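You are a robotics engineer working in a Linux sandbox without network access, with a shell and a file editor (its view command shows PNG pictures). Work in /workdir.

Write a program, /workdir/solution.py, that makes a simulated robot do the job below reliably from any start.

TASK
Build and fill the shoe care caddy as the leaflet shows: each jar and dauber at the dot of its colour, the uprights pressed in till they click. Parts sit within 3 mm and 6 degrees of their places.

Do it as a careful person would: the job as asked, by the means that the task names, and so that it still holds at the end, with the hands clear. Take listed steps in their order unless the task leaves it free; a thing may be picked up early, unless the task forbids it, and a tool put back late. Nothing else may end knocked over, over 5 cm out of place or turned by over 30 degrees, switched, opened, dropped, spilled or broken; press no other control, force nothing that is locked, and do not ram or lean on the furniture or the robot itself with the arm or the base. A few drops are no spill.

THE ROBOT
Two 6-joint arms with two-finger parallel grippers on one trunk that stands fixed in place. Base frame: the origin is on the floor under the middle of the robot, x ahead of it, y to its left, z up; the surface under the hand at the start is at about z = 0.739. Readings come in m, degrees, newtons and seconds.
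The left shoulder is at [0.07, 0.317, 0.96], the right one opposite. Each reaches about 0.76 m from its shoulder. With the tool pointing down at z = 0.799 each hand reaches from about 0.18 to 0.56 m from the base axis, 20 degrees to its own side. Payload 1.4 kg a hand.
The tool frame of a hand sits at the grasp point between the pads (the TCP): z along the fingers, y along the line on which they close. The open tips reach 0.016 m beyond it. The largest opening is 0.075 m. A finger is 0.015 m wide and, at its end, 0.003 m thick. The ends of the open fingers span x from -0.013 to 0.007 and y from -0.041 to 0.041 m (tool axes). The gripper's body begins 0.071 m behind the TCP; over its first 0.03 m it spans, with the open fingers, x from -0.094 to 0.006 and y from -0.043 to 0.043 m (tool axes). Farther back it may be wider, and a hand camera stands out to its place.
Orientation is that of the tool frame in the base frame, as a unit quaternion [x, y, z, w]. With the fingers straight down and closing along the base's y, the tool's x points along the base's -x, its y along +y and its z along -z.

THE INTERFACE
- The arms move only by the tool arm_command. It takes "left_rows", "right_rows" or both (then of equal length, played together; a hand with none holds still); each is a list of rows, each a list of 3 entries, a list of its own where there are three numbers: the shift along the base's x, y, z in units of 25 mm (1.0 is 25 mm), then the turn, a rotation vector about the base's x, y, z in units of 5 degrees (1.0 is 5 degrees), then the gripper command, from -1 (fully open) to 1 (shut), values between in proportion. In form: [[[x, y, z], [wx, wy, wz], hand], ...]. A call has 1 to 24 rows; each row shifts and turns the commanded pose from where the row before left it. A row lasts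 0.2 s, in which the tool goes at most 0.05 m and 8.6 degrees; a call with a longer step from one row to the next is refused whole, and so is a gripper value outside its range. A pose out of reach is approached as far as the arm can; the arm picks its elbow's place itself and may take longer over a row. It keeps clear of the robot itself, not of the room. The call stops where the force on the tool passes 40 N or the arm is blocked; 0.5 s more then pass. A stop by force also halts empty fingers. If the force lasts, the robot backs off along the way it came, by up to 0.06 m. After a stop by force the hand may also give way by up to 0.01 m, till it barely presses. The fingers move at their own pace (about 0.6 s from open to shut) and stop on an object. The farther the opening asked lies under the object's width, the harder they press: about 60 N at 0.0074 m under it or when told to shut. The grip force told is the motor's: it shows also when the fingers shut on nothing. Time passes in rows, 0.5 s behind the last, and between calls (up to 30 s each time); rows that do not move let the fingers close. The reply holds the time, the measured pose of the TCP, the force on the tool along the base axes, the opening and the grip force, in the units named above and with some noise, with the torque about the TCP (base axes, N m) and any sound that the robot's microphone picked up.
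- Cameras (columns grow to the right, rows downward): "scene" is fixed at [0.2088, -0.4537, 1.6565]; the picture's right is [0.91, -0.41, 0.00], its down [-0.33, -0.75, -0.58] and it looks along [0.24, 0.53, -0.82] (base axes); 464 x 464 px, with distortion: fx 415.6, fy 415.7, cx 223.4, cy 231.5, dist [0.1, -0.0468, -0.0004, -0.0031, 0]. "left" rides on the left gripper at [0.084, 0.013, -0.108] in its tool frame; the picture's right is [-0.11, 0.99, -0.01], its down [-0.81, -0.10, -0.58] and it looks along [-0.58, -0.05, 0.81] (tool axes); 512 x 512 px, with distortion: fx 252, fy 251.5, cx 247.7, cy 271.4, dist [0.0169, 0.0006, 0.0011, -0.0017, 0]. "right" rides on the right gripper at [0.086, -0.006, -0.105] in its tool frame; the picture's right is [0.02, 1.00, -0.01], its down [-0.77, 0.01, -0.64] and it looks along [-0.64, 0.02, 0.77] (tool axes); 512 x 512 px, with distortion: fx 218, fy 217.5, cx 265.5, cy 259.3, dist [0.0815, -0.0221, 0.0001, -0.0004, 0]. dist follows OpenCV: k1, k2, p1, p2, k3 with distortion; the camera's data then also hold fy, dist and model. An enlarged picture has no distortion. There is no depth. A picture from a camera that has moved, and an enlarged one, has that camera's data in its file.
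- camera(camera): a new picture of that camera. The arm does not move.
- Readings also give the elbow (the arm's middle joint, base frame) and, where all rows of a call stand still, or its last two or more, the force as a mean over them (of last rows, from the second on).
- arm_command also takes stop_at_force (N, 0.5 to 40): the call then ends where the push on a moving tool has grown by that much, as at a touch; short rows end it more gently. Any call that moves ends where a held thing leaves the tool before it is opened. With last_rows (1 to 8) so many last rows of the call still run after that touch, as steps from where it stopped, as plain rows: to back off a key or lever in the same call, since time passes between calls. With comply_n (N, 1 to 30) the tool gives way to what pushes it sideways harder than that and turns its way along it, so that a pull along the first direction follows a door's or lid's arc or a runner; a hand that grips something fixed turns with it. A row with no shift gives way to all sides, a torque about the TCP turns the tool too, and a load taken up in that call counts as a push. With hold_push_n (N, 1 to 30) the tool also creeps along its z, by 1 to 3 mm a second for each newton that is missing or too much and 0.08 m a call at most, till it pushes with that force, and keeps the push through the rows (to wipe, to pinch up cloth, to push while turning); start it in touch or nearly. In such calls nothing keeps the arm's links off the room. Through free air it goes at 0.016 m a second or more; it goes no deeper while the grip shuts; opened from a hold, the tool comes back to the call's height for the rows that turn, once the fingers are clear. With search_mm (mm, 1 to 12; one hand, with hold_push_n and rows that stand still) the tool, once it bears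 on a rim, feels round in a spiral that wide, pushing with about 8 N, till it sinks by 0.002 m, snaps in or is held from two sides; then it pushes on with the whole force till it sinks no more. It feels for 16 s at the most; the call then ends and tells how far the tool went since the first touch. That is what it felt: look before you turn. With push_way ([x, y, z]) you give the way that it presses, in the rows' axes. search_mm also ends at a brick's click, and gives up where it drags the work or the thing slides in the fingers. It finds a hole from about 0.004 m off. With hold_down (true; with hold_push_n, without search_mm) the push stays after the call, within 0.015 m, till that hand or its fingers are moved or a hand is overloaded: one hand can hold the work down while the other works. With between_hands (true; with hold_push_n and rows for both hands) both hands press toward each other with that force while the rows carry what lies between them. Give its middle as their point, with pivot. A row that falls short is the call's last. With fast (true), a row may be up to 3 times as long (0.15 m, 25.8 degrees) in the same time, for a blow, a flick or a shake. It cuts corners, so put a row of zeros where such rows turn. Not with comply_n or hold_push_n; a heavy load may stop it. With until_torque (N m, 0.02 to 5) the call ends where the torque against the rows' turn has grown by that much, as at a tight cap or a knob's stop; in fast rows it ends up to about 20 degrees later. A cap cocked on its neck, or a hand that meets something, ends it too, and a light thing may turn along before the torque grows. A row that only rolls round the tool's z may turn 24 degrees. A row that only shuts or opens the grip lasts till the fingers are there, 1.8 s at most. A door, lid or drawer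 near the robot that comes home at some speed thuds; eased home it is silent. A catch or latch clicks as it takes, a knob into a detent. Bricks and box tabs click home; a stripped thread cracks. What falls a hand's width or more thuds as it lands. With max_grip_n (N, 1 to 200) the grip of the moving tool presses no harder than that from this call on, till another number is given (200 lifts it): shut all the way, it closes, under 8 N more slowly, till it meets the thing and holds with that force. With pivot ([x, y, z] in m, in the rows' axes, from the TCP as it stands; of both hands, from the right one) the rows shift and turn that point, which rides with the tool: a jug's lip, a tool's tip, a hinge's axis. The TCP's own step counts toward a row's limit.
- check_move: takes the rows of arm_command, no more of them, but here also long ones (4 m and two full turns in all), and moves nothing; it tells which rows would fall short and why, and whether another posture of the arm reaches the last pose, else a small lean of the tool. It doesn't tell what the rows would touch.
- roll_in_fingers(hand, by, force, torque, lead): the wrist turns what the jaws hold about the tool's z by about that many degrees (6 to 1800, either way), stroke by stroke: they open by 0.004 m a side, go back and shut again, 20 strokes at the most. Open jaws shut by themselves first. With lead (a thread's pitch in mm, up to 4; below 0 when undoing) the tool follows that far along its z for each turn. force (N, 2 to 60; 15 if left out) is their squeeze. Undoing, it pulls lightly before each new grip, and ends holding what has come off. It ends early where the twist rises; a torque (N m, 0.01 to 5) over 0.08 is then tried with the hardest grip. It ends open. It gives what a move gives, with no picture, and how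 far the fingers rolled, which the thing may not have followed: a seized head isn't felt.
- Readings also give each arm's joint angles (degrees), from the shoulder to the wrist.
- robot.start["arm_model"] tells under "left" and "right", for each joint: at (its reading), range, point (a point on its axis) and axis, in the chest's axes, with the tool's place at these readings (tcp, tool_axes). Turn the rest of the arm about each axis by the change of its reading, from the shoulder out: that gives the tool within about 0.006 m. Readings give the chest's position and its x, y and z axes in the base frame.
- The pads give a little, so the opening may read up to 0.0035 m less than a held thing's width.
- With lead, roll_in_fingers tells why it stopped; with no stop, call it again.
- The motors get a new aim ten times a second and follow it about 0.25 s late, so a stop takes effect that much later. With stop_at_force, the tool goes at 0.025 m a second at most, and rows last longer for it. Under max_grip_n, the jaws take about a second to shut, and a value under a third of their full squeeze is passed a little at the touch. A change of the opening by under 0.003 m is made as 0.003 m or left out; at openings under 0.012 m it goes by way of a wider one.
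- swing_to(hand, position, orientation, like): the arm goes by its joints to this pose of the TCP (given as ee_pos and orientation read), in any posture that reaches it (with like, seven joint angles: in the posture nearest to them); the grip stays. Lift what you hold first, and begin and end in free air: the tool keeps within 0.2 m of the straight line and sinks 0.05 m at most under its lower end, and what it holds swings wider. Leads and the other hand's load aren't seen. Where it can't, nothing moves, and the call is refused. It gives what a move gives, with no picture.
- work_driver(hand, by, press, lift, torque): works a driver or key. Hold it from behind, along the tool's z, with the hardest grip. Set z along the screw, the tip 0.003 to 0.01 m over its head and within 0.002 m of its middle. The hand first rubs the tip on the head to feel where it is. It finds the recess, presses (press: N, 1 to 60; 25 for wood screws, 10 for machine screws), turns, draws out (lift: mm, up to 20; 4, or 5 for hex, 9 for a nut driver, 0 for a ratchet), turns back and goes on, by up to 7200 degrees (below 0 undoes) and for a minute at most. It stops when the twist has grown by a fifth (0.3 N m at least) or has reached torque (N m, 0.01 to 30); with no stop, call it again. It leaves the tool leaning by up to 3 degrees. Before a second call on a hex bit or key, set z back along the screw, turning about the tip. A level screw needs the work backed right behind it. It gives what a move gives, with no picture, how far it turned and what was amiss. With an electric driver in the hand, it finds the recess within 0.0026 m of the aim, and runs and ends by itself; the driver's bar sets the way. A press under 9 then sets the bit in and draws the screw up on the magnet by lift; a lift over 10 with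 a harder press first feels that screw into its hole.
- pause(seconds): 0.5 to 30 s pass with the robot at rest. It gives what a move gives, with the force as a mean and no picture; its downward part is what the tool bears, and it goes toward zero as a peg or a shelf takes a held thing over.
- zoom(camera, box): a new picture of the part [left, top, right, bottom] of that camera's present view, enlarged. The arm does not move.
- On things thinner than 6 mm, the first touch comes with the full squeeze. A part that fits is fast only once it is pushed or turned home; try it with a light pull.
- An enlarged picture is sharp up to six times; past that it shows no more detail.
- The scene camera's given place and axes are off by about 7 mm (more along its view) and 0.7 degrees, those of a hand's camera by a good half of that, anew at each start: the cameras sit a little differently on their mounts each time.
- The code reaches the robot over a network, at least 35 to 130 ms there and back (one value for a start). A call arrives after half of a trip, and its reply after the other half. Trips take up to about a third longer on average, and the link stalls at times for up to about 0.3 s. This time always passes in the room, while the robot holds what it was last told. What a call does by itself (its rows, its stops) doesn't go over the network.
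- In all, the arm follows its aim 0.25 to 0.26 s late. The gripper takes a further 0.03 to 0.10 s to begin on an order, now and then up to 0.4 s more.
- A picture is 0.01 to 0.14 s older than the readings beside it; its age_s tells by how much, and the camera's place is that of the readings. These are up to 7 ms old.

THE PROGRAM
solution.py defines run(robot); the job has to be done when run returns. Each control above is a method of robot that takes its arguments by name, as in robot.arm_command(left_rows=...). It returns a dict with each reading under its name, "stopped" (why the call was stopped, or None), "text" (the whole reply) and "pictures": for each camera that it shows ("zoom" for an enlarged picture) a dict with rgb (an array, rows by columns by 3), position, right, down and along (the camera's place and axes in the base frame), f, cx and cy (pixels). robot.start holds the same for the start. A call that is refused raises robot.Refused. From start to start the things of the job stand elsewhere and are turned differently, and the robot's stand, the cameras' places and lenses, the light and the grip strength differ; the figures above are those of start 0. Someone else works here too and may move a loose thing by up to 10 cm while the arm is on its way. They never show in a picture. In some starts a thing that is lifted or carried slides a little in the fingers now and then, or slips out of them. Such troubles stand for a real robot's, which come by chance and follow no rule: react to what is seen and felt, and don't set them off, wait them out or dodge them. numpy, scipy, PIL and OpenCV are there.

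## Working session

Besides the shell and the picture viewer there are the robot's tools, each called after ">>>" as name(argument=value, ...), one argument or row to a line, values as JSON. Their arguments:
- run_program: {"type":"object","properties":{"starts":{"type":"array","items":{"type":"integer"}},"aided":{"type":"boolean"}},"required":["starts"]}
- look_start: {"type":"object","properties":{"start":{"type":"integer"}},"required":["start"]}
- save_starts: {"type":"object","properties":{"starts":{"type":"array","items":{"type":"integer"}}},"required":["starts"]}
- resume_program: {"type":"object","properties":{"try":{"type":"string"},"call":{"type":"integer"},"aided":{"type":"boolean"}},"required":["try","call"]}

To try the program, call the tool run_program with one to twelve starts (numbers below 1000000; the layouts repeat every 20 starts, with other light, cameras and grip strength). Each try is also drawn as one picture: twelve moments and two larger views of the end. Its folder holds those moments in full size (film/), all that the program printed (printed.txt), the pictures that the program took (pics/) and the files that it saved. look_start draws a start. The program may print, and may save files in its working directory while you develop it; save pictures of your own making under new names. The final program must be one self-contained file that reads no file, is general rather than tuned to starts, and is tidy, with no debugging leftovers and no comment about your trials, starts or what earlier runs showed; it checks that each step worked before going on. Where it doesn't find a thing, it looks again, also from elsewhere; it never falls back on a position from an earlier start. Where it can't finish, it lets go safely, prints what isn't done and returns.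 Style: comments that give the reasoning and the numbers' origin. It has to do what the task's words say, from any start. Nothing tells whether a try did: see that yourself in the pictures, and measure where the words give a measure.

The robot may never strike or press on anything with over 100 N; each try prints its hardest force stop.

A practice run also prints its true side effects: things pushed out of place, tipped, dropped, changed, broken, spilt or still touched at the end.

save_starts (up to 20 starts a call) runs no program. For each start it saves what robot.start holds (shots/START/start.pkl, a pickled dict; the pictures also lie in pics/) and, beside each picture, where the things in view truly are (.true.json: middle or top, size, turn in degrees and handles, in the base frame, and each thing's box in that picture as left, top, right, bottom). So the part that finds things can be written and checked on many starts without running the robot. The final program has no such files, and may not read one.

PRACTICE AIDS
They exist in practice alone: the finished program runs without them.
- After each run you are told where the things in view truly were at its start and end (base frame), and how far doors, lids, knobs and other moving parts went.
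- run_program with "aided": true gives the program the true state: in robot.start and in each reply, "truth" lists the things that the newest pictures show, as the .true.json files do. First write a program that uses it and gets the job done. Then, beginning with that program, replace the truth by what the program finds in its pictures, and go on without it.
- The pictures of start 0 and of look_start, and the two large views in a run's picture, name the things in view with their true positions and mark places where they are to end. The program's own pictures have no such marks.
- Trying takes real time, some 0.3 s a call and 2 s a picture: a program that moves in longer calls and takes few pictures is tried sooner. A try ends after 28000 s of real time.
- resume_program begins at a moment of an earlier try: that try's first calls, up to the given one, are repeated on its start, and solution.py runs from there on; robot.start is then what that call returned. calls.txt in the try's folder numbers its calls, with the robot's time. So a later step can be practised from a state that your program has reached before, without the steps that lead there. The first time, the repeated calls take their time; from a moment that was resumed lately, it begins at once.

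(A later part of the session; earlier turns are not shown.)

```bash
cd /workdir && cat src/55_calibrate.py src/60_find.py
```

```text
# ------------------------------------------------------------------------------------------------
# Calibration. The readings are off by degrees, so each hand first looks at the box from many
# postures. That gives the arms' errors, the kit's scale, the table's height and the box's place.
# ------------------------------------------------------------------------------------------------
def tint(rgb):
    """Red and blue against green, as logarithms: shade changes them little."""
    logs = np.log(np.asarray(rgb, np.float32) + 4)
    return logs[..., ::2] - logs[..., 1:2]


def lookouts(room, arm, count=3000):
    """Random postures that keep the hand above everything, with the camera's pose in each."""
    joints = arm.mirrored(RANDOM.uniform((-80, -25, -55, 45, -40, -110),
                                              (75, 45, 25, 84, 40, 110), (count, 6)))
    balls = arm.balls(joints, arm.width)
    joints = joints[(balls[..., Z] - balls[..., 3]).min(1) > room.table + TALLEST + 0.02]
    joints = joints[room.clearance(arm, joints, arm.width) > 20 * MM]
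    return joints, arm.frames(joints)[-1] @ arm.mount


def in_clear_view(arm, cameras, points):
    """Which points each camera pose has in the part of its view that the gripper leaves free."""
    local = apply(inverse(cameras), points)
    across, down = np.moveaxis(local[..., :2] / np.maximum(local[..., 2:], MM), -1, 0)
    edge = 0.43 * arm.picture_size / arm.focal
    return (np.abs(across) < edge) & (down > -edge) & (down < np.minimum(np.abs(across) - 0.2, 0.1))


def viewpoint(room, arm, points, but=(), eyes=(), other=None):
    """A posture with a close and free view of the points, from another side than the given eyes.

    other is a stack of the other arm's balls in the postures that it is about to take; the first
    one is to be seen past.
    """
    target = points.mean(0)
    nearest = 0.19 + length(points - target).max() / 2
    bearing, zenith, roll, up, aside = RANDOM.uniform(
        (0, 20, 0, 15, -25), (360, 65, 360, 38, 25), (30000, 5)).T * DEG
    distance = RANDOM.uniform(nearest, 0.55, len(bearing))
    cameras = (shift(target) @ spin(Z, bearing) @ spin(Y, np.pi - zenith) @ shift(-distance[:, None] * UP)
               @ spin(Z, roll) @ spin(Y, aside) @ spin(X, -up))
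    joints = arm.joints_for(cameras @ inverse(arm.mount))
    rays = unit(cameras[:, :3, 3] - target)
    # Near, slanting, at an angle to the other eyes, and with the wrist not far from straight.
    worth = np.sin(zenith) ** 0.5 / distance / (1 + length(joints[:, 4:] * (0.6, 0.3)) ** 2)
    for eye in eyes:
        worth *= length(np.cross(rays, unit(eye - target)))
    if other is None:
        other = arm.other.balls(arm.other.joints, arm.other.width)[None]
    index = np.flatnonzero(arm.room(joints) > 6 * DEG)
    index = index[room.gap_to_room(arm.balls(joints[index], arm.opening)) > 25 * MM][:600]
    index = index[room.clearance(arm, joints[index], arm.opening, np.vstack(other)) > 22 * MM]
    if not len(index):
        raise Trouble(f"no place for the {arm.name} hand to look from")
    hiding = room.things(but)
    shown = [np.mean(in_clear_view(arm, camera, points) & in_sight(camera[:3, 3], points, other[0], hiding))
             for camera in cameras[index]]
    return joints[index[np.argmax(worth[index] * np.square(shown))]]


def fit_box(room, view, pose, sigma, tolerance):
    """Fits the camera to the box. Returns the match, the camera in the box's frame, its spread."""
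    camera = view.pose
    for _ in range(2):
        link = Link(camera, sigma)
        sights = [Sight(view, room.box.shape, link, [Link(pose, spread(1e-3, 1e-3))])]
        information = fit(sights, tolerance)
        camera, tolerance = link.pose, 2 * MM
    # The outline of half a box is 400 pixels long at the least, which makes over 120 points.
    quality = match(sights) * (len(sights[0].points) > 120)
    return quality, inverse(pose) @ camera, np.linalg.inv(information)[:6, :6]


def box_guesses(room, view):
    """Poses for the box from the patches of wood colour that are about its size, best first."""
    red, blue = np.moveaxis(tint(view.rgb), -1, 0)
    guesses = []
    # The cameras' colour casts differ, so several limits for "yellow enough" are tried.
    for limit in (0.5, 0.7, 0.9):
        wood = ndimage.binary_opening(ndimage.binary_fill_holes((red - blue > limit) & (red > 0)),
                                      iterations=4)
        for outline in cv2.findContours(wood.astype(np.uint8), cv2.RETR_EXTERNAL,
                                        cv2.CHAIN_APPROX_SIMPLE)[0]:
            points = view.on_level(outline[:, 0], room.table + BOX_HEIGHT / 2 * MM)[:, :2] / MM
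            middle, sides, angle = cv2.minAreaRect(points.astype(np.float32))
            misfit = np.abs(np.log((np.sort(sides) + 1) / (BOX_WIDTH + 15, BOX_LENGTH + 15))).sum()
            if misfit < 0.8 and cv2.contourArea(points.astype(np.float32)) > 0.55 * np.prod(sides):
                turn = spin(Z, (angle + 90 * (sides[0] < sides[1])) * DEG)
                guesses.append((misfit, shift((*np.multiply(middle, MM), room.table)) @ turn))
    return [pose for _, pose in sorted(guesses, key=lambda guess: guess[0])]


def spot_box(room, view):
    """The box's pose as this view has it, or None."""
    for guess in box_guesses(room, view)[:3]:
        for attempt in range(8):
            stray = RANDOM.normal(size=6) * spread((12, 12, 0), (0, 0, 5)) * (attempt > 1)
            start = guess @ spin(Z, np.pi * attempt) @ nudge(stray)
            quality, camera, _ = fit_box(room, view, start, spread(40, 6), 12 * MM)
            if quality > 0.55:
                # The outline fits either way round; the holes and the dots decide.
                about = view.pose @ inverse(camera) @ spin(Z, np.pi)
                rival = fit_box(room, view, about, spread(40, 6), 6 * MM)
                if max(quality, rival[0]) > 0.7:
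                    return view.pose @ inverse(camera if quality > rival[0] else rival[1])
    return None


def find_box(room, arm, hint):
    """Looks towards the hint, then at ever wider places round it, till the hand sees the box."""
    joints, cameras = lookouts(room, arm)
    target = hint
    for attempt in range(14):
        around = circle(target, 0.2)
        downward = unit(cameras[:, :3, 3] - target)[:, Z]
        best = np.argmax(in_clear_view(arm, cameras, around).mean(1) + downward
                         + RANDOM.uniform(0, 0.1, len(joints)))
        room.travel(arm, joints[best])
        view = arm.zoom(arm.centre, arm.picture_size)
        pose = spot_box(room, view)
        if pose is not None:
            return pose
        guesses = box_guesses(room, view)
        target = (guesses[0][:3, 3] if guesses and attempt % 2 == 0 else
                  hint + RANDOM.uniform(-1, 1, 3) * (0.15, 0.35, 0))
    raise Trouble(f"the {arm.name} hand's camera does not find the box")


def solve_calibration(room, records):
    """Fits the arms' errors and the box to the records. Returns each record's miss in sigmas."""
    count = len(CALIBRATION_SPREAD)

    def misses(values):
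        room.box.pose = shift(values[:3]) @ spin(Z, values[3])
        room.scale = values[4]
        for arm, errors in zip(room.arms, values[5:].reshape(2, count)):
            arm.calibration = USUAL_CALIBRATION + errors * CALIBRATION_SPREAD
        rows = []
        for view, in_box, weights in records:
            # A picture cannot tell a large box from a near one, so the camera's distance scales.
            seen = room.box.pose @ shift((room.scale - 1) * in_box[:3, 3]) @ in_box
            expected = view.arm.true_camera(view.postures[0][1], view.stated_pose)
            rows.append(weights @ twist(inverse(seen) @ expected))
        return np.concatenate([*rows, values[5:], [(room.scale - 1) / 0.05, (values[Z] - 0.739) / 0.01]])

    start = np.r_[room.box.pose[:3, 3], heading(room.box.pose), room.scale,
                  np.ravel([(arm.calibration - USUAL_CALIBRATION) / CALIBRATION_SPREAD for arm in room.arms])]
    left_over = misses(least_squares(misses, start, x_scale="jac", max_nfev=8).x)
    return length(left_over[:6 * len(records)].reshape(-1, 6))


def calibrate(room, views_per_arm=10):
    """Calibrates both arms on the box. Returns the wide views that were taken on the way."""
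    records, views = [], []
    room.box = Thing("box", box_shape(1.0))
    for arm in room.arms:
        arm.calibration = USUAL_CALIBRATION
    for arm in room.arms:
        hint = np.array([0.42, 0, room.table]) if room.box.pose is None else room.box.pose[:3, 3]
        seen = find_box(room, arm, hint)
        if room.box.pose is None:
            room.box.pose = shift((*seen[:2, 3], room.table)) @ spin(Z, heading(seen))
        visited, wanted = [], len(records) + views_per_arm
        while len(records) < wanted:
            if len(visited) > 2 * views_per_arm:
                raise Trouble("the box is not where it was first seen")
            visited.append(arm.joints)
            view = arm.look_at(apply(seen, room.box.shape.corners), 0.02)
            quality, in_box, doubt = fit_box(room, view, seen, spread(30, 5), 10 * MM)
            if quality < 0.65 and (seen := spot_box(room, view)) is not None:
                quality, in_box, doubt = fit_box(room, view, seen, spread(30, 5), 2 * MM)
            if quality > 0.65:
                # Play in the gears, which no calibration takes up, adds to the picture's doubt.
                doubt = doubt + np.diag(spread(0.5, 0.12) ** 2)
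                records.append((view, in_box, np.linalg.cholesky(np.linalg.inv(doubt)).T))
                if solve_calibration(room, records).max() > 10:
                    raise Trouble("the views of the box do not agree")
            views += arm.look_round()

            # Next comes the posture least like those so far, of those that show most of the box.
            joints, cameras = lookouts(room, arm)
            shown = in_clear_view(arm, cameras, room.box.corners).mean(1)
            unlike = length((joints[:, None] - visited) * (1, 1, 1, 1.5, 1.5, 0.6)).min(1)
            near = length(cameras[:, :3, 3] - room.box.middle) < 0.6
            if len(records) < wanted:
                room.travel(arm, joints[np.argmax(unlike * np.minimum(shown, 0.9) ** 4 * (0.2 + near))])
            # The model has the nominal size, so it shows as the true box does from nearer or farther.
            eye = (arm.tool @ arm.mount)[:3, 3]
            seen = shift((eye - room.box.pose[:3, 3]) * (1 - 1 / room.scale)) @ room.box.pose
        room.park(arm)
    room.table = room.box.pose[Z, 3]
    room.box.shape = box_shape(room.scale)
    for view in views:
        view.relocate()
    return views


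def survey(room, views, count, centre, radius):
    """Adds wide views of the table round a centre, each of what has been seen least so far."""
    spots = grid(np.arange(0.05, 0.86, 0.04), np.arange(-0.8, 0.81, 0.04), [room.table + 0.02])
    reach = np.minimum(*[length((spots - arm.shoulder)[:, :2]) for arm in room.arms])
    spots = spots[(length(spots - centre) < radius) & (reach < 0.8)
                  & (room.stand.distance(spots) > 0.04)]

    def detail(arm, cameras):
        rays = cameras[:, None, :3, 3] - spots
        return in_clear_view(arm, cameras, spots) * unit(rays)[..., Z] * (0.4 / length(rays)) ** 2

    for arm in room.arms:
        for _ in range(count):
            seen = sum((detail(view.arm, view.pose[None])[0] / 2 for view in views), 0 * spots[:, 0])
            joints, cameras = lookouts(room, arm)
            room.travel(arm, joints[np.argmax(np.sqrt(detail(arm, cameras)) @ np.exp(-seen))])
            views += arm.look_round()
            yield
        room.park(arm)
# ------------------------------------------------------------------------------------------------
# Finding the parts: colour tells where one may be, and its edges prove it and place it.
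# ------------------------------------------------------------------------------------------------
# Typical looks, lit and shaded, taken from pictures: tint (red, blue) and log brightness, each less
# the table's in the same picture, which takes out the light's and the camera's cast.
LOOKS = {"table": [(0, 0, 0), (0, 0, -0.5)],
         "pale": [(0.14, 0.07, 0.2), (0.13, 0.05, -0.3)],
         "black": [(0.12, 0.08, -1.25), (0.13, 0, -2.2)],
         "wood": [(0.33, -0.2, 0.25), (0.42, -0.35, 0), (0.42, -0.42, -0.4), (0.42, -0.48, -0.9)],
         "dark wood": [(0.33, 0, -0.35), (0.42, -0.12, -0.6), (0.35, -0.15, -1.1)],
         "brown": [(0.61, -0.24, -0.3), (0.68, -0.42, -0.45), (0.7, -0.3, -1.1)],
         "red": [(1, 0.1, -0.2), (1.35, 0.25, -0.1), (1.5, 0.25, -0.8)],
         "blue": [(-0.3, 0.5, -0.4)]}
PAINTS = list(LOOKS)
UNSEEN = len(PAINTS)
CELL_PLACES = MAP_ORIGIN + CELL * np.moveaxis(np.indices(MAP_CELLS), 0, -1)


def learn_table_colour(room, views):
    """Each camera's colour for the table, from a circle round the box, most of which is bare."""
    points = circle(room.box.pose[:3, 3], room.box.shape.radius + 0.02)
    for arm in room.arms:
        colours = np.vstack([view.colours_at(points)[view.shows(points)]
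                             for view in views if view.arm is arm])
        arm.table_tint = np.median(tint(colours), 0)
        arm.table_light = np.median(colours.max(1))


def paint_labels(room, view):
    """The nearest of the looks for every second pixel; the robot itself is blanked out."""
    rgb = view.rgb[::2, ::2]
    tints, light = tint(rgb) - view.arm.table_tint, rgb.max(-1) + np.float32(4)
    bare = length(tints) < 0.08
    usual = np.percentile(light[bare], 60) if bare.mean() > 0.05 else view.arm.table_light
    # Shade changes the brightness about five times as much as the tint.
    features = np.dstack([tints, 0.2 * np.log(light / usual)])
    labels = np.argmin([np.min([length(features - np.float32(look) * np.float32((1, 1, 0.2)))
                                for look in looks], 0) for looks in LOOKS.values()], 0).astype(np.uint8)
    coarse = np.arange(3, view.size, 8)
    blocked = ~in_sight(view.pose[:3, 3], view.on_level(grid(coarse, coarse), room.table + 0.02),
                        view.balls, [room.stand])
    blocked = ndimage.binary_dilation(blocked.reshape(len(coarse), -1).T, iterations=2)
    labels[cv2.resize(blocked.astype(np.uint8), labels.shape) > 0] = UNSEEN
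    return labels


class Overview:
    """Views laid over each other on level planes. They agree where a surface lies in the plane."""

    def __init__(self, room, views):
        self.room, self.views = room, list(views)
        for view in views:
            if view.labels is None:
                view.labels = paint_labels(room, view)
        self.planes = {}

    def share(self, paint, height):
        """For each map cell, the share of the views that see this paint there at this height."""
        key = round(height / MM)
        if key not in self.planes:
            plane = np.array([(0, CELL, 0, 0), (CELL, 0, 0, 0), (*MAP_ORIGIN, height, 1)]).T
            layers = []
            for view in self.views:
                local = (inverse(view.pose) @ plane)[:3]
                lens = np.array([(view.focal, 0, view.centre[0]), (0, view.focal, view.centre[1]),
                                 (0, 0, 2)])
                layer = cv2.warpPerspective(view.labels, lens @ local, MAP_CELLS[::-1],
                                            flags=cv2.INTER_NEAREST | cv2.WARP_INVERSE_MAP,
                                            borderValue=UNSEEN)
                rows, columns = np.ogrid[:MAP_CELLS[0], :MAP_CELLS[1]]
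                layer[local[Z, 0] * columns < -local[Z, 1] * rows - local[Z, 2]] = UNSEEN    # behind it
                layers.append(layer)
            self.planes = {key: np.array(layers)}
        layers = self.planes[key]
        return ((layers == PAINTS.index(paint)).sum(0, np.float32)
                / ((layers != UNSEEN).sum(0, np.float32) + 0.5))

    def guesses(self, part, rest, count):
        """The likeliest poses for a part resting this way, with a score of up to 1 for each."""
        shape = part.shape
        rest = shift(place(rest, shape.middle) * (-1, -1, 0) + self.room.table * UP) @ rest
        reach = np.arange(-int(shape.radius / CELL) - 6, int(shape.radius / CELL) + 7) * CELL
        plan = grid(reach, reach)

        def inside(height, paint=None):
            points = apply(inverse(rest), np.c_[plan, np.full(len(plan), height)])
            chosen = [paint in (None, each) for each in shape.paints]
            return (shape.distances(points)[:, chosen] < 0).any(1)

        # Cut each piece a little under its top: its paint should fill the cut and end at its rim.
        heights = [apply(rest, solid)[:, Z] for solid in shape.solids]
        cuts = []
        for paint, height in {(paint, round(max(z.max() - 4 * MM, z.mean()), 3))
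                              for paint, z in zip(shape.paints, heights) if paint}:
            cut = inside(height, paint)
            if (cut & ~inside(height + 8 * MM)).sum() > 0.25 * cut.sum():
                away = ndimage.distance_transform_edt(~cut.reshape(len(reach), -1)).ravel() * CELL
                share = self.share(part.colour if paint == "cream" else paint, height)
                for thing in self.room.things(but=[part]):
                    near = length(CELL_PLACES - thing.middle[:2]) < thing.shape.radius
                    points = np.c_[CELL_PLACES[near], np.full(near.sum(), height)]
                    share[near] *= thing.distance(points) > 3 * MM
                cuts.append((share, plan[cut], plan[(away > 5 * MM) & (away < 11 * MM)]))

        # Only places that put the largest cut's middle on the right paint are scored.
        share, cut, _ = max(cuts, key=lambda each: len(each[1]))
        stride = 1 if len(cut) < 400 else 2
        places = CELL_PLACES[::stride, ::stride][ndimage.maximum_filter(share, 3)[::stride, ::stride] > 0.4]
        edges = self.room.table_edges
        places = places[(places @ edges[:, :2].T + edges[:, 2]).max(1) < 0.05]
        alike = len(part.kind.turns) if abs(rest[Z, Z]) > 0.99 else 1
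        yaws = np.arange(0, 2 * np.pi / alike, min(4 * MM / shape.radius, 10 * DEG))
        found = []
        for turn in spin(Z, yaws[:1] if alike > 2 else yaws):
            middles = places - turn[:2, :2] @ cut.mean(0)
            scores = np.mean([sign * 2 * plane[cells_at(middles[:, None] + probes[::len(probes) // 40 + 1]
                                                        @ turn[:2, :2].T)].mean(1)
                              for plane, *both in cuts for sign, probes in zip((1, -1), both)], 0)
            for _ in range(count if len(scores) else 0):
                best = np.argmax(scores)
                found.append((scores[best], shift((*middles[best], 0)) @ turn @ rest))
                scores[length(middles - middles[best]) < 0.02] = 0
        guesses = []
        for score, pose in sorted(found, key=lambda guess: -guess[0]):
            if score > 0.15 and all(length(place(pose - other, shape.middle)) > 0.02 for _, other in guesses):
                guesses.append((score, pose))
        return guesses[:count]


def best_views(views, points, hiding, count):
    """The views that show the points largest, from sides as different as may be."""
    rays = np.array([view.pose[:3, 3] for view in views]) - points.mean(0)
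    worth = np.array([view.shows(points, hiding).mean() ** 2 * view.focal for view in views]) / length(rays)
    chosen = []
    while len(chosen) < count and worth.max() > 0:
        best = np.argmax(worth)
        chosen.append(views[best])
        worth *= np.minimum(length(unit(rays) - unit(rays[best])) / 0.4 + 0.05, 1)
        worth[best] = 0
    return chosen


def fit_resting(room, part, views, millimetres, tries):
    """Fits a resting part that is about so far off its pose. Returns the match and the pose.

    From one view, the pose is such that the part lies right for that view's hand, errors and all.
    """
    hiding = room.things(but=[part]) + [room.stand]
    views = best_views(views, apply(part.pose, part.kind.balls[:, :3]), hiding, 5)
    if not views:
        return 0, part.pose
    # Parts in a rack have a little play, and a round part shows no turn about its own axis.
    loose = 1.5 if part.kind.rack else 0.3
    reach = length((part.corners - part.middle)[:, :2]).max()
    yaw = 0.1 if len(part.kind.turns) > 2 and abs(part.pose[Z, Z]) > 0.9 else millimetres * MM / reach / DEG
    link = Link(part.pose, spread((millimetres, millimetres, loose), (loose, loose, yaw)), shift(part.middle))
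    cameras = [Link(view.pose, CAMERA_SPREAD) for view in views]

    def fit_once(tolerance):
        sights = [Sight(view, part.shape, camera, [link], hiding, room.table + part.kind.rack * part.racked + MM)
                  for view, camera in zip(views, cameras)]
        fit(sights, tolerance, 0.5 * MM)
        return match(sights)

    best_of(tries, link, cameras, lambda: fit_once(max(3, millimetres / 2) * MM))
    return fit_once(MM), (views[0].pose @ inverse(cameras[0].pose) @ link.pose if len(views) == 1 else link.pose)


def find_walls(room, overview):
    """Walls stand at the table's edges, so the arms keep above the table and the robot's stand."""
    # A wall may look green in spots; only wide patches that most views agree on count as table.
    patches, _ = ndimage.label(ndimage.binary_opening(overview.share("table", room.table) > 0.6,
                                                      iterations=5))
    sure = (patches > 0) & (np.bincount(patches.ravel())[patches] * CELL ** 2 > 0.01)
    top = np.vstack([CELL_PLACES[sure], *[circle(thing.middle, 0.06)[:, :2] for thing in room.things()]])
    room.table_edges = ConvexHull(top).equations
    room.walls = ConvexHull(np.vstack([top, FREE_AT_FIRST])).equations


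def footprints(things, margin):
    """The map cells that lie under these things or within the margin of them."""
    outside = np.ones(MAP_CELLS, np.uint8)
    for thing in things:
        rows, columns = cells_at(thing.corners)
        cv2.fillConvexPoly(outside, cv2.convexHull(np.c_[columns, rows].astype(np.int32)), 0)
    return cv2.distanceTransform(outside, cv2.DIST_L2, 5) <= margin / CELL


def map_clutter(room, overview):
    """Whatever is neither bare table nor a part of the kit is in the way."""
    racked = [part for part in room.things() if part.racked and part.kind.rack]
    bare = ndimage.binary_opening(overview.share("table", room.table) > 0.2, iterations=2)
    bare = ndimage.binary_closing(bare | footprints(room.things(racked), 15 * MM), iterations=3)
    # No view reaches the table right behind a part; a patch that ends there is taken to be bare.
    patches, _ = ndimage.label(~bare)
    beyond = ~footprints(room.things(racked), 0.07) | footprints(racked, 0)
    room.bare = bare | ~np.isin(patches, patches[beyond])
    # Heights are not seen. Rods and boards lie under 35 mm; a wide patch may be the standing leaflet.
    heights = np.minimum(35 * MM + ndimage.distance_transform_edt(~room.bare) * CELL, TALLEST)
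    for part in sorted(racked, key=lambda part: part.kind.rack):
        heights[footprints([part], 45 * MM)] = part.kind.rack
    room.clutter = ndimage.maximum_filter(heights * ~room.bare, 5)


def close_views(room, part, count=2):
    """Enlarged views of a part from different sides."""
    arm = room.nearer_arm(part.middle)
    room.park(arm.other)
    points, views = apply(part.pose, part.kind.balls[:, :3]), []
    for _ in range(count):
        room.travel(arm, viewpoint(room, arm, points, [part], [view.pose[:3, 3] for view in views]))
        views.append(arm.look_at(points, 0.03))
    return views


def slot_evidence(room, part, views):
    """Above zero if a short divider's slot shows at the end where its pose has it, else below.

    Through the slot one sees the rack or the table, unlike the wood on both sides of it.
    """
    evidence = 0.0
    for view in views:
        face = np.sign(place(inverse(part.pose), view.pose[:3, 3])[X]) * DIVIDER_THICKNESS / 2
        spots = grid([face], SHORT_SLOT_Y + np.array([-5.8, -1.7, 0, 1.7, 5.8]), (11.5, 12.3, 13.1))
        ends = [apply(part.pose, spots * (1, end, 1) * room.scale * MM) for end in (1, -1)]
        if view.shows(np.vstack(ends), room.things([part])).all():
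            for sign, points in zip((1, -1), ends):
                colours = np.log(view.colours_at(points) + 8).reshape(5, 3, 3).mean(1)
                evidence += sign * length(colours[1:4, None] - colours[[0, 4]]).min(1).mean()
    return evidence


def find_part(room, overview, part):
    """Sets the part's pose if a close look bears out one of the places that the overview suggests."""
    candidates = []
    for rest in part.kind.rests[:1] if part.racked else part.kind.rests:
        for colour, part.pose in overview.guesses(part, rest, 4):
            edges, pose = fit_resting(room, part, overview.views, 3, 3)
            # The kit is laid out round its box; far things are more likely to be something else.
            candidates.append((colour + edges - 0.5 * length(part.middle - room.box.middle), pose))
    for score, part.pose in sorted(candidates, key=lambda candidate: -candidate[0])[:3]:
        views = close_views(room, part)
        edges, part.pose = fit_resting(room, part, views + overview.views, 3, 6)
        print("FIND", part.name, np.round(sorted(c[0] for c in candidates), 2), round(score, 2), round(edges, 2))
        if edges > 0.55:
            if part.kind.name == "short divider" and slot_evidence(room, part, views) < 0:
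                part.pose = part.pose @ spin(Z, np.pi)
            return
    part.pose = None


def find_parts(room, views):
    """Finds what is missing, large things first, so that no small one is seen in a piece of them."""
    overview = Overview(room, views)
    find_walls(room, overview)
    for part in sorted(room.parts, key=lambda part: -part.shape.size.prod()):
        if part.pose is None:
            find_part(room, overview, part)
    find_walls(room, overview)
    return overview
```

```bash
cd /workdir && cat src/65_plan.py src/70_handle.py src/75_seat.py src/80_job.py
```

```text
# ------------------------------------------------------------------------------------------------
# Planning: which hand takes a part, and how. Costs have no unit; 1 is about what a tool that leans
# by 45 degrees costs, and what cannot be done costs infinity.
# ------------------------------------------------------------------------------------------------
BACKED_OFF = shift(-45 * MM * UP)           # along the tool, before a grip and after it
LIFT = 45 * MM * UP                         # clears the deepest rack with room to spare
HOVER = 20 * MM                             # over its seat, where a carried part arrives
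TAKING_GAP, LEAVING_GAP = 7 * MM, 3 * MM    # between each open jaw and the part
REGRIP_COST = 3.0

Leg = collections.namedtuple("Leg", "arm grip start end")


def opening_for(grips, gap):
    return np.minimum(grips["width"] + 2 * gap * (grips["width"] > 0), WIDEST)


def posture_costs(room, arm, tools, openings, but=None):
    """What it costs to pass through all the tool poses along the first axis.

    Obstacles count only if a list of those things that do not count is given.
    """
    joints = arm.joints_for(tools)
    spare = arm.room(joints).min(0)
    lean = np.arccos(np.clip(-tools[0, ..., Z, Z], -1, 1))
    costs = np.where(spare > 2 * DEG, 6 * DEG / np.maximum(spare, DEG) + (lean / (45 * DEG)) ** 2, np.inf)
    within = np.isfinite(costs)
    if but is not None and within.any():
        parked = arm.other.balls(arm.other.mirrored(PARKED), 0)[FINGER_COUNT:]
        openings = np.broadcast_to(openings, joints.shape[:-1])
        gaps = room.clearance(arm, joints[:, within], openings[:, within], parked, but).min(0)
        costs[within] += np.where(gaps > MM, 4 * MM / np.maximum(gaps, MM), np.inf)
    return costs


class Stop:
    """A pose at which a part is taken or left, with the cost of that for each arm and each grip."""

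    def __init__(self, room, part, grips, pose, way_out, gap, but=None):
        self.poses = pose @ part.kind.turns
        tools = self.poses[:, None] @ grips["pose"]
        tools = np.stack([tools, shift(way_out) @ tools, tools, tools @ BACKED_OFF])
        openings = np.array([opening_for(grips, each) for each in (0, 0, gap, gap)])[:, None]
        costs = np.array([posture_costs(room, arm, tools, openings, but) for arm in room.arms])
        self.costs, self.best_turn = costs.min(1), costs.argmin(1)

    def pose_for(self, choice):
        """Of the poses that look alike, the one that suits this arm and grip best."""
        return self.poses[self.best_turn[choice]]


def seat_stop(room, part, grips, box_pose, but=None):
    seat = box_pose @ part.goal
    return Stop(room, part, grips, seat, seat[:3, Z] * (part.kind.entry + HOVER), LEAVING_GAP, but)


def grip_costs(room, part, grips):
    """The grips' own costs for each arm; the hand's body and camera must keep off the part."""
    own = [Thing(part.name, part.shape, np.eye(4))]
    gaps = np.array([gap_to_things(carry_balls(grips["pose"], arm.hand_balls(0)[FINGER_COUNT:]), own)
                     for arm in room.arms])
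    return np.where(gaps > 4 * MM, grips["cost"], np.inf)


def cheapest(costs):
    return np.unravel_index(np.argmin(costs), costs.shape)


def free_space(room, but):
    """For each map cell, how far it is from the nearest thing, clutter or edge of the table."""
    return ndimage.distance_transform_edt(room.bare & ~footprints(room.things(but) + [room.stand], 0)) * CELL


def space_round(space, part, poses):
    return space[cells_at(apply(poses, part.kind.balls[:, :3]))].min(-1)


def free_poses(room, part, rest, margin):
    """Random poses on the table between the arms that leave this margin round the part."""
    x, y, yaw = RANDOM.uniform((0.18, -0.45, -np.pi), (0.6, 0.45, np.pi), (12000, 3)).T
    centred = shift(place(rest, part.shape.middle) * (-1, -1, 0)) @ rest
    poses = shift(np.c_[x, y, np.full(len(x), room.table)]) @ spin(Z, yaw) @ centred
    return poses[space_round(free_space(room, [part]), part, poses) > margin]


def plan_carry(room, part, holder=None, but=()):
    """The cost of getting a part into its seat, and the first leg of the way.

    The leg ends at the seat (None) if one grip does it all. Else it ends on the table, where the
    part can be taken anew, by either hand.
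    """
    grips, but = part.kind.grips, [part, *but]
    if holder:
        grips = np.append(grips, np.array((inverse(part.in_hand), holder.width, 0), GRIP))
    own = grip_costs(room, part, grips)
    if holder:
        own[:, -1] = np.inf
        taking = np.full(own.shape, np.inf)
        taking[room.arms.index(holder), -1] = 0
    else:
        start = Stop(room, part, grips, part.pose, LIFT, TAKING_GAP, but)
        taking = start.costs + own
    seating = seat_stop(room, part, grips, room.box.pose, but).costs
    options = [(taking + seating, None)]
    if np.isfinite(taking.min()) and (taking + seating).min() > taking.min() + seating.min() + REGRIP_COST:
        rest = part.kind.rests[1 if part.kind.rack else 0]
        spots = [Stop(room, part, grips, pose, LIFT, TAKING_GAP, but)
                 for pose in free_poses(room, part, rest, 25 * MM)[:80]]
        # Work back from the seat: first with one stop on the table, then with two.
        for _ in range(2):
            onward = [spot.costs + REGRIP_COST + (spot.costs + own + seating).min() for spot in spots]
            seating = np.min([seating, *onward], 0)
        options += [(taking + costs, spot) for costs, spot in zip(onward, spots)]
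    costs, spot = min(options, key=lambda option: option[0].min())
    choice = cheapest(costs)
    return costs[choice], Leg(room.arms[choice[0]], grips[choice[1]],
                              None if holder else start.pose_for(choice), spot and spot.pose_for(choice))


def slide_path(start, end):
    """Poses along a straight slide on the table, no more than 10 mm and 4 degrees apart."""
    change = difference(start, end)
    shares = np.linspace(0, 1, int(max(length(change[:2]) / 0.01, abs(change[5]) / (4 * DEG))) + 2)
    return (shift(start[:3, 3] + shares[:, None] * change[:3] * (1, 1, 0)) @ spin(Z, shares * change[5])
            @ shift(-start[:3, 3]) @ start)


def lane_is_free(space, part, start, end):
    """The lane has to be 10 mm wider than the part, or no tighter than where it starts."""
    margins = space_round(space, part, slide_path(start, end))
    return margins.min() > np.clip(margins[0] - 2 * CELL, 0, 10 * MM)


def slide_leg(room, part, start, end, but=()):
    """The cost of a slide with the best arm and hold for it, and that leg."""
    holds = np.tile(part.kind.holds, len(part.kind.turns))
    holds["pose"] = (part.kind.turns[:, None] @ part.kind.holds["pose"]).reshape(-1, 4, 4)
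    path = slide_path(start, end)
    tools = path[np.linspace(0, len(path) - 1, 6).astype(int), None] @ holds["pose"]
    tools = np.vstack([tools, tools[[0, -1]] @ BACKED_OFF])
    costs = grip_costs(room, part, holds) + [
        posture_costs(room, arm, tools, opening_for(holds, TAKING_GAP), [part, *but]) for arm in room.arms]
    choice = cheapest(costs)
    return costs[choice], Leg(room.arms[choice[0]], holds[choice[1]], start, end)


def plan_draw(room, part, but=()):
    """A slide that brings a far part within easy reach, or None."""
    grips, space = part.kind.grips, free_space(room, [part, *but])
    seating = seat_stop(room, part, grips, room.box.pose).costs + grip_costs(room, part, grips)
    seating = np.minimum(seating, REGRIP_COST)
    ends = [shift(step) @ part.pose for step in RANDOM.uniform(-0.25, (0, 0.25, 0), (300, 3)) * (1, 1, 0)]
    ends = [end for end in ends if lane_is_free(space, part, part.pose, end)]
    # Each 0.1 m of sliding counts as 1, because the part may stray on the way.
    costs = [(Stop(room, part, grips, end, LIFT, TAKING_GAP).costs + seating).min()
             + length(end[:3, 3] - part.pose[:3, 3]) / 0.1 for end in ends]
    for index in np.argsort(costs)[:20]:
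        cost, leg = slide_leg(room, part, part.pose, ends[index], but)
        if np.isfinite(cost + costs[index]):
            return leg
    return None


def plan_box_move(room):
    """One or two slides that bring the box to where the parts go in with the least trouble."""
    box, space = room.box, free_space(room, [room.box])
    takings = {}
    for part in room.parts:
        if not part.done:
            costs = Stop(room, part, part.kind.grips, part.pose, LIFT, TAKING_GAP, [part, box]).costs
            # A part that is out of reach now will be drawn near, and can then be taken in any way.
            takings[part] = (np.minimum(costs - costs.min(), REGRIP_COST) if costs.min() < np.inf else 0
                             ) + grip_costs(room, part, part.kind.grips)

    def work(pose):
        return sum(min((costs + seat_stop(room, part, part.kind.grips, pose).costs).min(), 50)
                   for part, costs in takings.items())

    poses = free_poses(room, box, np.eye(4), 15 * MM)
    margins = space_round(space, box, poses)
    roomy = [pose for pose in poses[np.argsort(-margins)[:300]] if lane_is_free(space, box, box.pose, pose)]
    stretch = np.maximum(*[length(poses[:, :3, 3] - arm.shoulder) for arm in room.arms])
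    ends = poses[np.argsort(stretch)[:120]]
    costs = np.array([work(end) for end in ends])
    print("BOX", len(poses), work(box.pose), np.sort(costs)[:5].round(1))
    for index in np.argsort(costs)[:np.sum(costs < work(box.pose) - 2)]:
        for halts in [[], *([pose] for pose in roomy[:60])]:
            way = list(itertools.pairwise([box.pose, *halts, ends[index]]))
            if lane_is_free(space, box, *way[-1]):
                prices, legs = zip(*[slide_leg(room, box, *each) for each in way])
                if max(prices) < 5:
                    return legs
    return []
# ------------------------------------------------------------------------------------------------
# Taking parts, sliding them and putting them down.
# ------------------------------------------------------------------------------------------------
def close_in(room, part, leg):
    """Brings the open hand to the grip, after a last look at the part from just before it."""
    arm, grip, part.pose = leg.arm, leg.grip["pose"], leg.start
    room.park(arm.other)
    arm.opening = opening_for(leg.grip, TAKING_GAP)
    room.travel(arm, arm.joints_for(part.pose @ grip @ BACKED_OFF))
    arm.settle(part.pose @ grip @ BACKED_OFF, 3 * MM)
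    edges, pose = fit_resting(room, part, [arm.look_at(part.corners, 0.02)], 2, 4)
    print("LAST LOOK", round(edges, 2), (difference(part.pose, pose) / spread(1, 1)).round(1))
    if edges < 0.3:
        raise Trouble(f"the {part.name} is not where it was")
    part.pose = pose
    arm.glide(pose @ grip @ shift(-18 * MM * UP))
    arm.settle(pose @ grip @ shift(-10 * MM * UP), 2 * MM)


def grasp(arm, part, grip):
    arm.settle(part.pose @ grip["pose"])
    arm.set_jaws(0)
    print("GRASP", round(arm.width * 1000, 1), round(grip["width"] * 1000, 1))
    # The pads give, so the opening reads up to 3.5 mm short.
    if not max(grip["width"] - 6 * MM, 1.5 * MM) < arm.width < grip["width"] + 4 * MM:
        raise Trouble(f"the jaws closed to {arm.width / MM:.0f} mm, which is not the {part.name}")
    arm.held, part.in_hand = part, inverse(grip["pose"])


def let_go(arm):
    arm.held = None
    arm.set_jaws(max(arm.width + 2 * LEAVING_GAP + 2 * MM, 13 * MM))
    arm.glide(arm.tool @ BACKED_OFF)


def pick_up(room, part, leg):
    close_in(room, part, leg)
    grasp(leg.arm, part, leg.grip)
    part.racked = False
    start = leg.arm.tool
    # In short stages, each aimed anew, so that the part does not cant in its rack and lift it.
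    for share in (0.15, 0.3, 0.55, 1):
        leg.arm.glide(shift(share * LIFT) @ start, 5 * MM)


def put_down(room, part, leg):
    arm = leg.arm
    room.park(arm.other)
    room.travel(arm, arm.joints_for(shift(LIFT) @ leg.end @ inverse(part.in_hand)))
    for height in (10 * MM, 3 * MM, 0):
        arm.settle(shift(height * UP) @ leg.end @ inverse(part.in_hand), 1.5 * MM)
    arm.glide(shift(-2 * MM * UP) @ arm.tool)
    part.pose = leg.end
    let_go(arm)


def slide(room, part, leg):
    arm, hold = leg.arm, leg.grip["pose"]
    close_in(room, part, leg)
    if leg.grip["width"]:
        grasp(arm, part, leg.grip)
        path = slide_path(part.pose, leg.end)
        for pose in [*path[::4], path[-1], path[-1]]:
            arm.glide(shift(2 * MM * UP) @ pose @ hold)
        arm.glide(shift(-2 * MM * UP) @ arm.tool)
        let_go(arm)
    else:
        arm.settle(shift(2 * MM * UP) @ part.pose @ hold, 1.5 * MM)
        pressing = shift(-9 * MM * UP) @ arm.aim
        arm.play([pressing, pressing, *(slide_path(part.pose, leg.end) @ inverse(part.pose) @ pressing)])
        arm.glide(shift(30 * MM * UP) @ arm.tool)
    part.pose = leg.end
# ------------------------------------------------------------------------------------------------
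# Seating. The fits leave half a millimetre, less than the arms can be trusted for, so both cameras
# measure the part against the box at every step.
# ------------------------------------------------------------------------------------------------
# Jaws centre and square what they hold; it is free only to shift and turn between the pads.
GRIP_SPREAD = spread((2.5, 1.2, 2.5), (1, 3, 1))
CREEP_SPREAD = spread((1.5, 0.3, 1.5), (0.3, 2, 0.3))      # from one look to the next
LOADED_CAMERA_SPREAD = spread(2, 0.5)
BOX_SPREAD = spread((2, 2, 0.01), (0.001, 0.001, 1))
SEATED_SPREAD = spread(0.7, 0.7)


class Watch:
    """Both cameras on a held part and on what it goes into."""

    def __init__(self, room, arm):
        self.room, self.arm, self.part = room, arm, arm.held
        self.best_match, self.grip_spread = 1.0, GRIP_SPREAD

    def look(self):
        """Brings the poses of the part, of the box and of the part's mates up to date."""
        room, arm, part = self.room, self.arm, self.part
        part.pose = arm.tool @ part.in_hand
        views = [each.look_at(part.corners, 0.035) for each in (arm, arm.other)]
        cameras = [Link(view.pose, LOADED_CAMERA_SPREAD) for view in views]
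        box = Link(room.box.pose, BOX_SPREAD)
        to_camera = inverse(views[0].pose)
        grip = Link(to_camera @ part.pose, self.grip_spread, to_camera @ arm.tool @ shift(PAD * MM * UP))
        chains = {part: [cameras[0], grip], room.box: [box]}
        for mate in part.mates:
            chains[mate] = [box, Link(mate.goal, SEATED_SPREAD)]

        def fit_things(things, tolerance):
            sights = [Sight(view, thing.shape, camera, chains[thing],
                            [other for other in room.things() + [part] if other is not thing])
                      for thing in things for view, camera in zip(views, cameras)]
            fit(sights, tolerance)
            return sights

        fit_things([room.box, *part.mates], 3 * MM)
        best_of(6, grip, [*cameras, box], lambda: match(fit_things(chains, 2 * MM)[:2]), self.best_match - 0.08)
        part.pose = cameras[0].pose @ grip.pose
        sights = self.sights = fit_things(chains, 0.8 * MM)
        self.best_match, self.grip_spread = match(sights[:2]), CREEP_SPREAD
        if match(sights[2:]) < 0.4:
            raise Trouble("the box is not where it was")
        if self.best_match < 0.35:
            raise Trouble(f"the {part.name} does not sit in the hand as it did")
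        room.move_box(box.pose)
        for mate in part.mates:
            mate.pose = box.pose @ chains[mate][1].pose
        part.pose = cameras[0].pose @ grip.pose
        part.in_hand = inverse(arm.tool) @ views[0].pose @ grip.pose


def seat_of(room, part):
    """The part's seat, turned to whichever of the poses that look alike is nearest to the part's."""
    seat = room.box.pose @ part.goal
    turn, count = heading(inverse(seat) @ part.pose), len(part.kind.turns)
    if count <= 2:
        turn = np.rint(turn * count / (2 * np.pi)) * 2 * np.pi / count
    return seat @ spin(Z, turn)


def leading_end(part):
    return part.shape.corners[part.shape.corners[:, Z] < 0.5 * MM]


def offsets_from_seat(room, part):
    """For each corner of the end that goes in first, how far it is from its place."""
    end = leading_end(part)
    return apply(inverse(seat_of(room, part)) @ part.pose, end) - end


def carry_to_seat(room, arm):
    """Posts the other hand to watch, and brings the part over its seat."""
    part, entry = arm.held, arm.held.kind.entry
    grip = np.array([(inverse(part.in_hand), arm.width, 0)], GRIP)
    seat = seat_stop(room, part, grip, room.box.pose, []).pose_for((room.arms.index(arm), 0))
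    poses = seat @ shift(np.outer((entry, 0, entry + HOVER), UP))
    postures = arm.joints_for(np.vstack([poses @ grip["pose"], seat @ grip["pose"] @ BACKED_OFF]))
    points = np.vstack([part.kind.balls[::3, :3], np.resize(leading_end(part), (len(part.kind.balls) // 2, 3))])
    room.travel(arm.other, viewpoint(room, arm.other, apply(poses[0], points + 2 * MM * UP),
                                     eyes=[(arm.frames(postures[0])[-1] @ arm.mount)[:3, 3]],
                                     other=arm.balls(np.vstack([postures, arm.joints]), arm.width)))
    room.travel(arm, postures[2])
    arm.settle(poses[2] @ grip["pose"][0], 2 * MM)


def seat_part(room, arm):
    part, entry, play = arm.held, arm.held.kind.entry, arm.held.kind.play
    watch = Watch(room, arm)

    def look():
        watch.look()
        offsets = offsets_from_seat(room, part)
        return offsets[:, Z].mean(), length(offsets[:, :2]).max()

    def tool_for(height):
        return arm.tool @ part.in_hand @ inverse(part.pose) @ seat_of(room, part) @ shift(height * UP) @ inverse(part.in_hand)

    height, aside = look()
    arm.settle(tool_for(entry + 6 * MM))
    for _ in range(3):
        height, aside = look()
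        if aside < play and height < entry + 4 * MM + play:
            break
        arm.settle(tool_for(entry + 2.5 * MM), 0.5 * MM)
    stuck = 0
    for _ in range(25):
        words = arm.glide(tool_for(max(height - 5 * MM, -2 * MM)), 2.5 * MM)
        before, (height, aside) = height, look()
        if height < 1.0 * MM:
            break
        stuck = stuck + 1 if before - height < MM else 0
        if stuck:
            centre, axes = arm.aim, seat_of(room, part)[:3, :3]
            angles = np.linspace(0, 6 * np.pi, 23)
            radii = (1.5 + 1.5 * stuck) * MM * np.sin(angles / 6) ** 0.5
            arm.play([shift(axes @ (r * np.cos(a), r * np.sin(a), 0)) @ centre for r, a in zip(radii, angles)])
            before, (height, aside) = height, look()
            if before - height > MM:
                stuck = 0
            if stuck > 2:
                print("STUCK")
                break
    let_go(arm)
    part.done = True
# ------------------------------------------------------------------------------------------------
# The job.
# ------------------------------------------------------------------------------------------------
def dot_colours(room, views, dots):
    """The creams' names for three dots: red, brown and black are ever less red, in any light."""
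    redness = []
    for dot in dots:
        points = apply(room.box.pose, circle(dot, 2.0) * room.scale * MM)
        redness.append(np.median([tint(view.colours_at(points))[:, 0]
                                  for view in best_views(views, points + MM * UP, [room.box], 5)]))
    return [CREAMS[rank] for rank in np.argsort(np.argsort(redness)[::-1])]


def list_parts(room, views):
    """The parts in the leaflet's order, each with its place in the box."""
    kinds = kinds_of_parts(room.scale)
    pose, room.box = room.box.pose, Part(kinds["box"])
    room.box.pose = pose
    jars = dot_colours(room, views, [(x, JAR_Y, BOX_FLOOR) for x in DOT_X])
    daubers = dot_colours(room, views, [(x + SMALL_DOT_OFFSET, DAUBER_Y, BOX_HEIGHT) for x in DOT_X])

    def part(name, x, y, z=0.0, colour=None, turn=np.eye(4)):
        return Part(kinds[name], colour, shift(np.array([x, y, BOX_FLOOR + z]) * room.scale * MM) @ turn)

    spine = part("long divider", 0, SPINE_Y)
    ribs = [part("short divider", x, SPINE_Y - SHORT_SLOT_Y) for x in (-SHORT_X, SHORT_X)]
    filling = [part("brush", 0, BRUSH_Y),
               *[part("jar", x, JAR_Y, colour=colour) for x, colour in zip(DOT_X, jars)],
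               *[part("dauber", x, DAUBER_Y, colour=colour) for x, colour in zip(DOT_X, daubers)]]
    uprights = [part("upright", x, SPINE_Y) for x in (-MORTISE_X, MORTISE_X)]
    bar = part("bar", 0, SPINE_Y, SHOULDER)
    pegs = [part("peg", x, SPINE_Y + PEG_TIP_Y, PEG_HOLE, turn=ON_SIDE) for x in (-MORTISE_X, MORTISE_X)]
    bar.mates = uprights
    for rib, peg, upright in zip(ribs, pegs, uprights):
        rib.mates, peg.mates = [spine], [upright, bar]
    return [spine, *ribs, *filling, *uprights, bar, *pegs]


def get_ready(room):
    """Calibrates the arms and finds the box, the parts and the free table."""
    for arm in room.arms:
        # Shut jaws hide the least. Straight up is the one way known to be free.
        arm.opening = 4 * MM
        arm.play([shift(UP * max(0, room.table + 0.26 - arm.aim[Z, 3])) @ arm.aim])
    for arm in room.arms:
        room.park(arm)
    views = calibrate(room)
    learn_table_colour(room, views)
    room.parts = list_parts(room, views)
    for _ in survey(room, views, 4, room.box.middle, 0.7):
        pass
    map_clutter(room, find_parts(room, views))


def find_again(room, part, millimetres):
    views = close_views(room, part)
    edges, pose = fit_resting(room, part, views, millimetres, 12)
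    print("AGAIN", part.name, round(edges, 2), (difference(part.pose, pose) / spread(1, 1)).round(1))
    if edges < 0.5:
        raise Trouble(f"the {part.name} is not where it was left")
    part.pose = pose


def place_box(room):
    for leg in plan_box_move(room):
        slide(room, room.box, leg._replace(start=room.box.pose))
        find_again(room, room.box, 6)


def install(room, part):
    while not part.done:
        cost, leg = plan_carry(room, part)
        print("PLAN", part.name, round(cost, 1), leg.arm.name, leg.end is not None)
        if cost > 4 and len(part.kind.holds) and (draw := plan_draw(room, part)):
            slide(room, part, draw)
            find_again(room, part, 15)
            continue
        if np.isinf(cost):
            raise Trouble(f"no way to take the {part.name}")
        pick_up(room, part, leg)
        if leg.end is None:
            carry_to_seat(room, leg.arm)
            seat_part(room, leg.arm)
        else:
            put_down(room, part, leg)
            find_again(room, part, 4)
```

```bash
cd /workdir && cat dev/drv.py tools/build.py tools/L dev/syn.py; cat solution.py; ls runs dev shots | head -100
```

```text
"""development driver: logging, checkpoints, overlays"""
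import lib, pickle, time, traceback, os, re, sys
from lib import *
from cal_run import gauge
sys.path.insert(0,'/workdir/tools'); from mont import mont
np.set_printoptions(precision=2,suppress=True,linewidth=200)
CFG=eval(open('/workdir/dev/cfg.txt').read())
class Spy:
    def __init__(s,robot,n=0): s.robot=robot; s.start=robot.start; s.Refused=robot.Refused; s.n=n; s.last=None
    def call(s,n,k):
        r=getattr(s.robot,n)(**k); s.n+=1; s.last=r
        if n!='zoom':
            extra=[l for l in r['text'].split('\n') if not re.match(r'(left_|right_|chest|time)',l) and l.strip() and not re.match(r'\d+ of \d+ rows|done',l)]
            if r.get('stopped') or any('sound' in l or 'hear' in l for l in extra) or CFG.get('text'): print('  !!',s.n,r.get('stopped'),extra)
        return r
    def __getattr__(s,n):
        if n.startswith('__'): raise AttributeError(n)
        return lambda **k: s.call(n,k)
    def __getstate__(s): return dict(n=s.n)
def overlay(sights,name):
    from u import show
    mont(show(sights),name,2)
def hook():
    look=lib.Watch.look
    def look2(w,*a,**k):
        try: return look(w,*a,**k)
        finally:
            p=w.part; n=w.arm.robot.n; S=lib.seat_of(w.room,p); t=twist(inverse(S)@p.pose)/spread(1,1)
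            lag=S[:3,:3].T@difference(w.arm.stated_tool,w.arm.aim)[:3]*1000
            print('  %d'%n,'off %.1f %.1f %.1f rot %.1f %.1f %.1f'%tuple(t),'lag %.0f %.0f %.0f'%tuple(lag),'m',*['%d'%(100*s.found.mean()) if len(s.found) else '-' for s in getattr(w,'sights',[])[:6]])
            if hasattr(w,'sights'): overlay(w.sights,'w%04d.jpg'%n)
    lib.Watch.look=look2
    fit0,rest0,play0=lib.fit,lib.fit_resting,lib.Arm.play
    def fit1(s,*a): LAST[:]=s; return fit0(s,*a)
    def rest1(room,part,views,*a):
        r=rest0(room,part,views,*a)
        if len(views)<4: overlay(LAST,'r%04d.jpg'%room.arms[0].robot.n)
        return r
    def play1(a,aims,*x,**k):
        try: return play0(a,aims,*x,**k)
        finally: MOVES.append((a.robot.n,a.name,len(aims),solve_joints(shift(a.shoulder),a.aim),solve_joints(shift(a.shoulder),a.stated_tool),a.joints,a.force,a.held and a.held.name))
    lib.fit,lib.fit_resting,lib.Arm.play=fit1,rest1,play1
LAST=[];MOVES=[]
def save(room,tag):
    n=room.arms[0].robot.n; print('CHECKPOINT',n,tag,'cpu %.0f'%time.process_time()); pickle.dump(room,open('cp%d.pkl'%n,'wb'))
def resume(robot):
    room=pickle.load(open('/workdir/runs/%s/cp%d.pkl'%CFG['resume'],'rb')); spy=Spy(robot,CFG['resume'][1]); K=kinds_of_parts(room.scale)
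    for a in room.arms: a.robot=spy
    for p in [room.box]+room.parts: p.kind=K[p.kind.name]; p.shape=p.kind.shape
    for p in room.things(): p.pose=nudge(twist(room.box.pose@p.goal if p.done and CFG.get('snap') else p.pose))
    return room
def run(robot):
    hook(); out=sys.stdout; sys.stdout=open('log.txt','w',buffering=1)
    try:
        if CFG.get('resume'): room=resume(robot)
        else:
            room=Room(Spy(robot)); lib.get_ready(room); save(room,'ready'); lib.place_box(room)
        for part in [p for p in room.parts if not p.done and p.name not in CFG.get('skip',())][:CFG.get('count',99)]:
            save(room,part.name); lib.install(room,part)
        save(room,'end')
    except Exception: print('CRASH',repr(sys.exception()),[(f.name,f.lineno) for f in traceback.extract_tb(sys.exception().__traceback__)])
    sys.stdout=out; pickle.dump(MOVES,open('moves.pkl','wb'))
"""build.py [dev_script]: joins src/*.py into lib.py (for offline use) and solution.py"""
import glob, sys
text='\n\n'.join(open(f).read() for f in sorted(glob.glob('/workdir/src/*.py')))
open('/workdir/dev/lib.py','w').write(text)
if len(sys.argv)>1:
    if sys.argv[1]!='-': open('/workdir/solution.py','w').write(f"import sys\nsys.path.insert(0,'/workdir/dev')\nfrom {sys.argv[1]} import run\n")
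else: open('/workdir/solution.py','w').write(text)
#!/bin/bash
# L [from to]: the newest log; without numbers the outline, with them the looks of those calls
cd /workdir/runs; d=${D:-$(ls -t | head -1)}; cd $d
if [ -z "$1" ]; then echo $d; grep -v '^  [0-9]' log.txt | awk '/^FIND/{printf "%s ",$NF;next} /^CHECK/{sub("CHECKPOINT","\n#");sub(/ cpu.*/,"")} {printf "%s; ",$0}' | sed 's/  */ /g' | cut -c1-700; else awk -v a=$1 -v b=$2 '/^  [0-9]/{n=$1} n>=a&&n<=b' log.txt; fi
"""rooms made from the true layouts, without pictures"""
from u import *
class Dummy:
    def __init__(s,n): s.start=pickle.load(open(f'/workdir/shots/{n}/start.pkl','rb'))
def true_pose(part,t):
    R=spin(Z,t['yaw']*DEG)@(ON_SIDE if part.kind.name=='peg' else np.eye(4))
    return shift(t['centre'])@R@shift(-part.shape.middle)
def assign(room,T,G=np.eye(4)):
    T=list(T)
    for p in room.parts:
        for t in T:
            if t['name'].endswith(p.kind.name) and (p.colour or '') in t['name']: p.pose=G@true_pose(p,t); T.remove(t); break
def synth(n):
    room=Room(Dummy(n)); T=truth(n); b=T[[t['name'] for t in T].index('caddy box')]
    room.scale=b['size'][0]/.2775; room.table=b['foot_top_z'][0]; room.box.pose=shift(b['centre'][:2]+[room.table])@spin(Z,b['yaw']*DEG)
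    dc=lib.dot_colours; lib.dot_colours=lambda *a:CREAMS[::-1]; room.parts=list_parts(room,[]); lib.dot_colours=dc; assign(room,T)
    room.walls=ConvexHull(grid((-1,1.2),(-1,1))).equations; room.clutter[:]=0
    for p in room.things():
        if p.kind.rack and p.kind.name!='long divider': room.clutter[footprints([p],.03 if p.kind.name!='peg' else .01)]=p.kind.rack
    room.bare=(room.clutter==0)&(CELL_PLACES[...,0]>.16)
    for a in room.arms: a.joints=a.mirrored(PARKED); a.stated_tool=joint_frames(a.shoulder,a.joints)[-1]
    return room
import sys
sys.path.insert(0,'/workdir/dev')
from drv import run
dev:
__pycache__
ba.py
ba2.py
ba3.py
cal_run.py
cfg.txt
dims.py
drv.py
lib.py
syn.py
t1.py
t2.py
t3.py
t4.py
t5.py
t6.py
t7.py
t8.py
t9.py
u.py

runs:
002_start0
003_start6
004_start13
004_start4
004_start5
005_start13
006_start13
008_start17
009_start13
011_start2
012_start14
013_start12
013_start6
014_start1
014_start13
014_start17
014_start18
014_start19
014_start2
014_start3
014_start9
015_start13
016_start13
017_start13
018_start13

shots:
0
1
10
11
12
13
14
15
16
17
18
19
2
22
23
29
3
37
4
42
43
5
6
7
8
9
```

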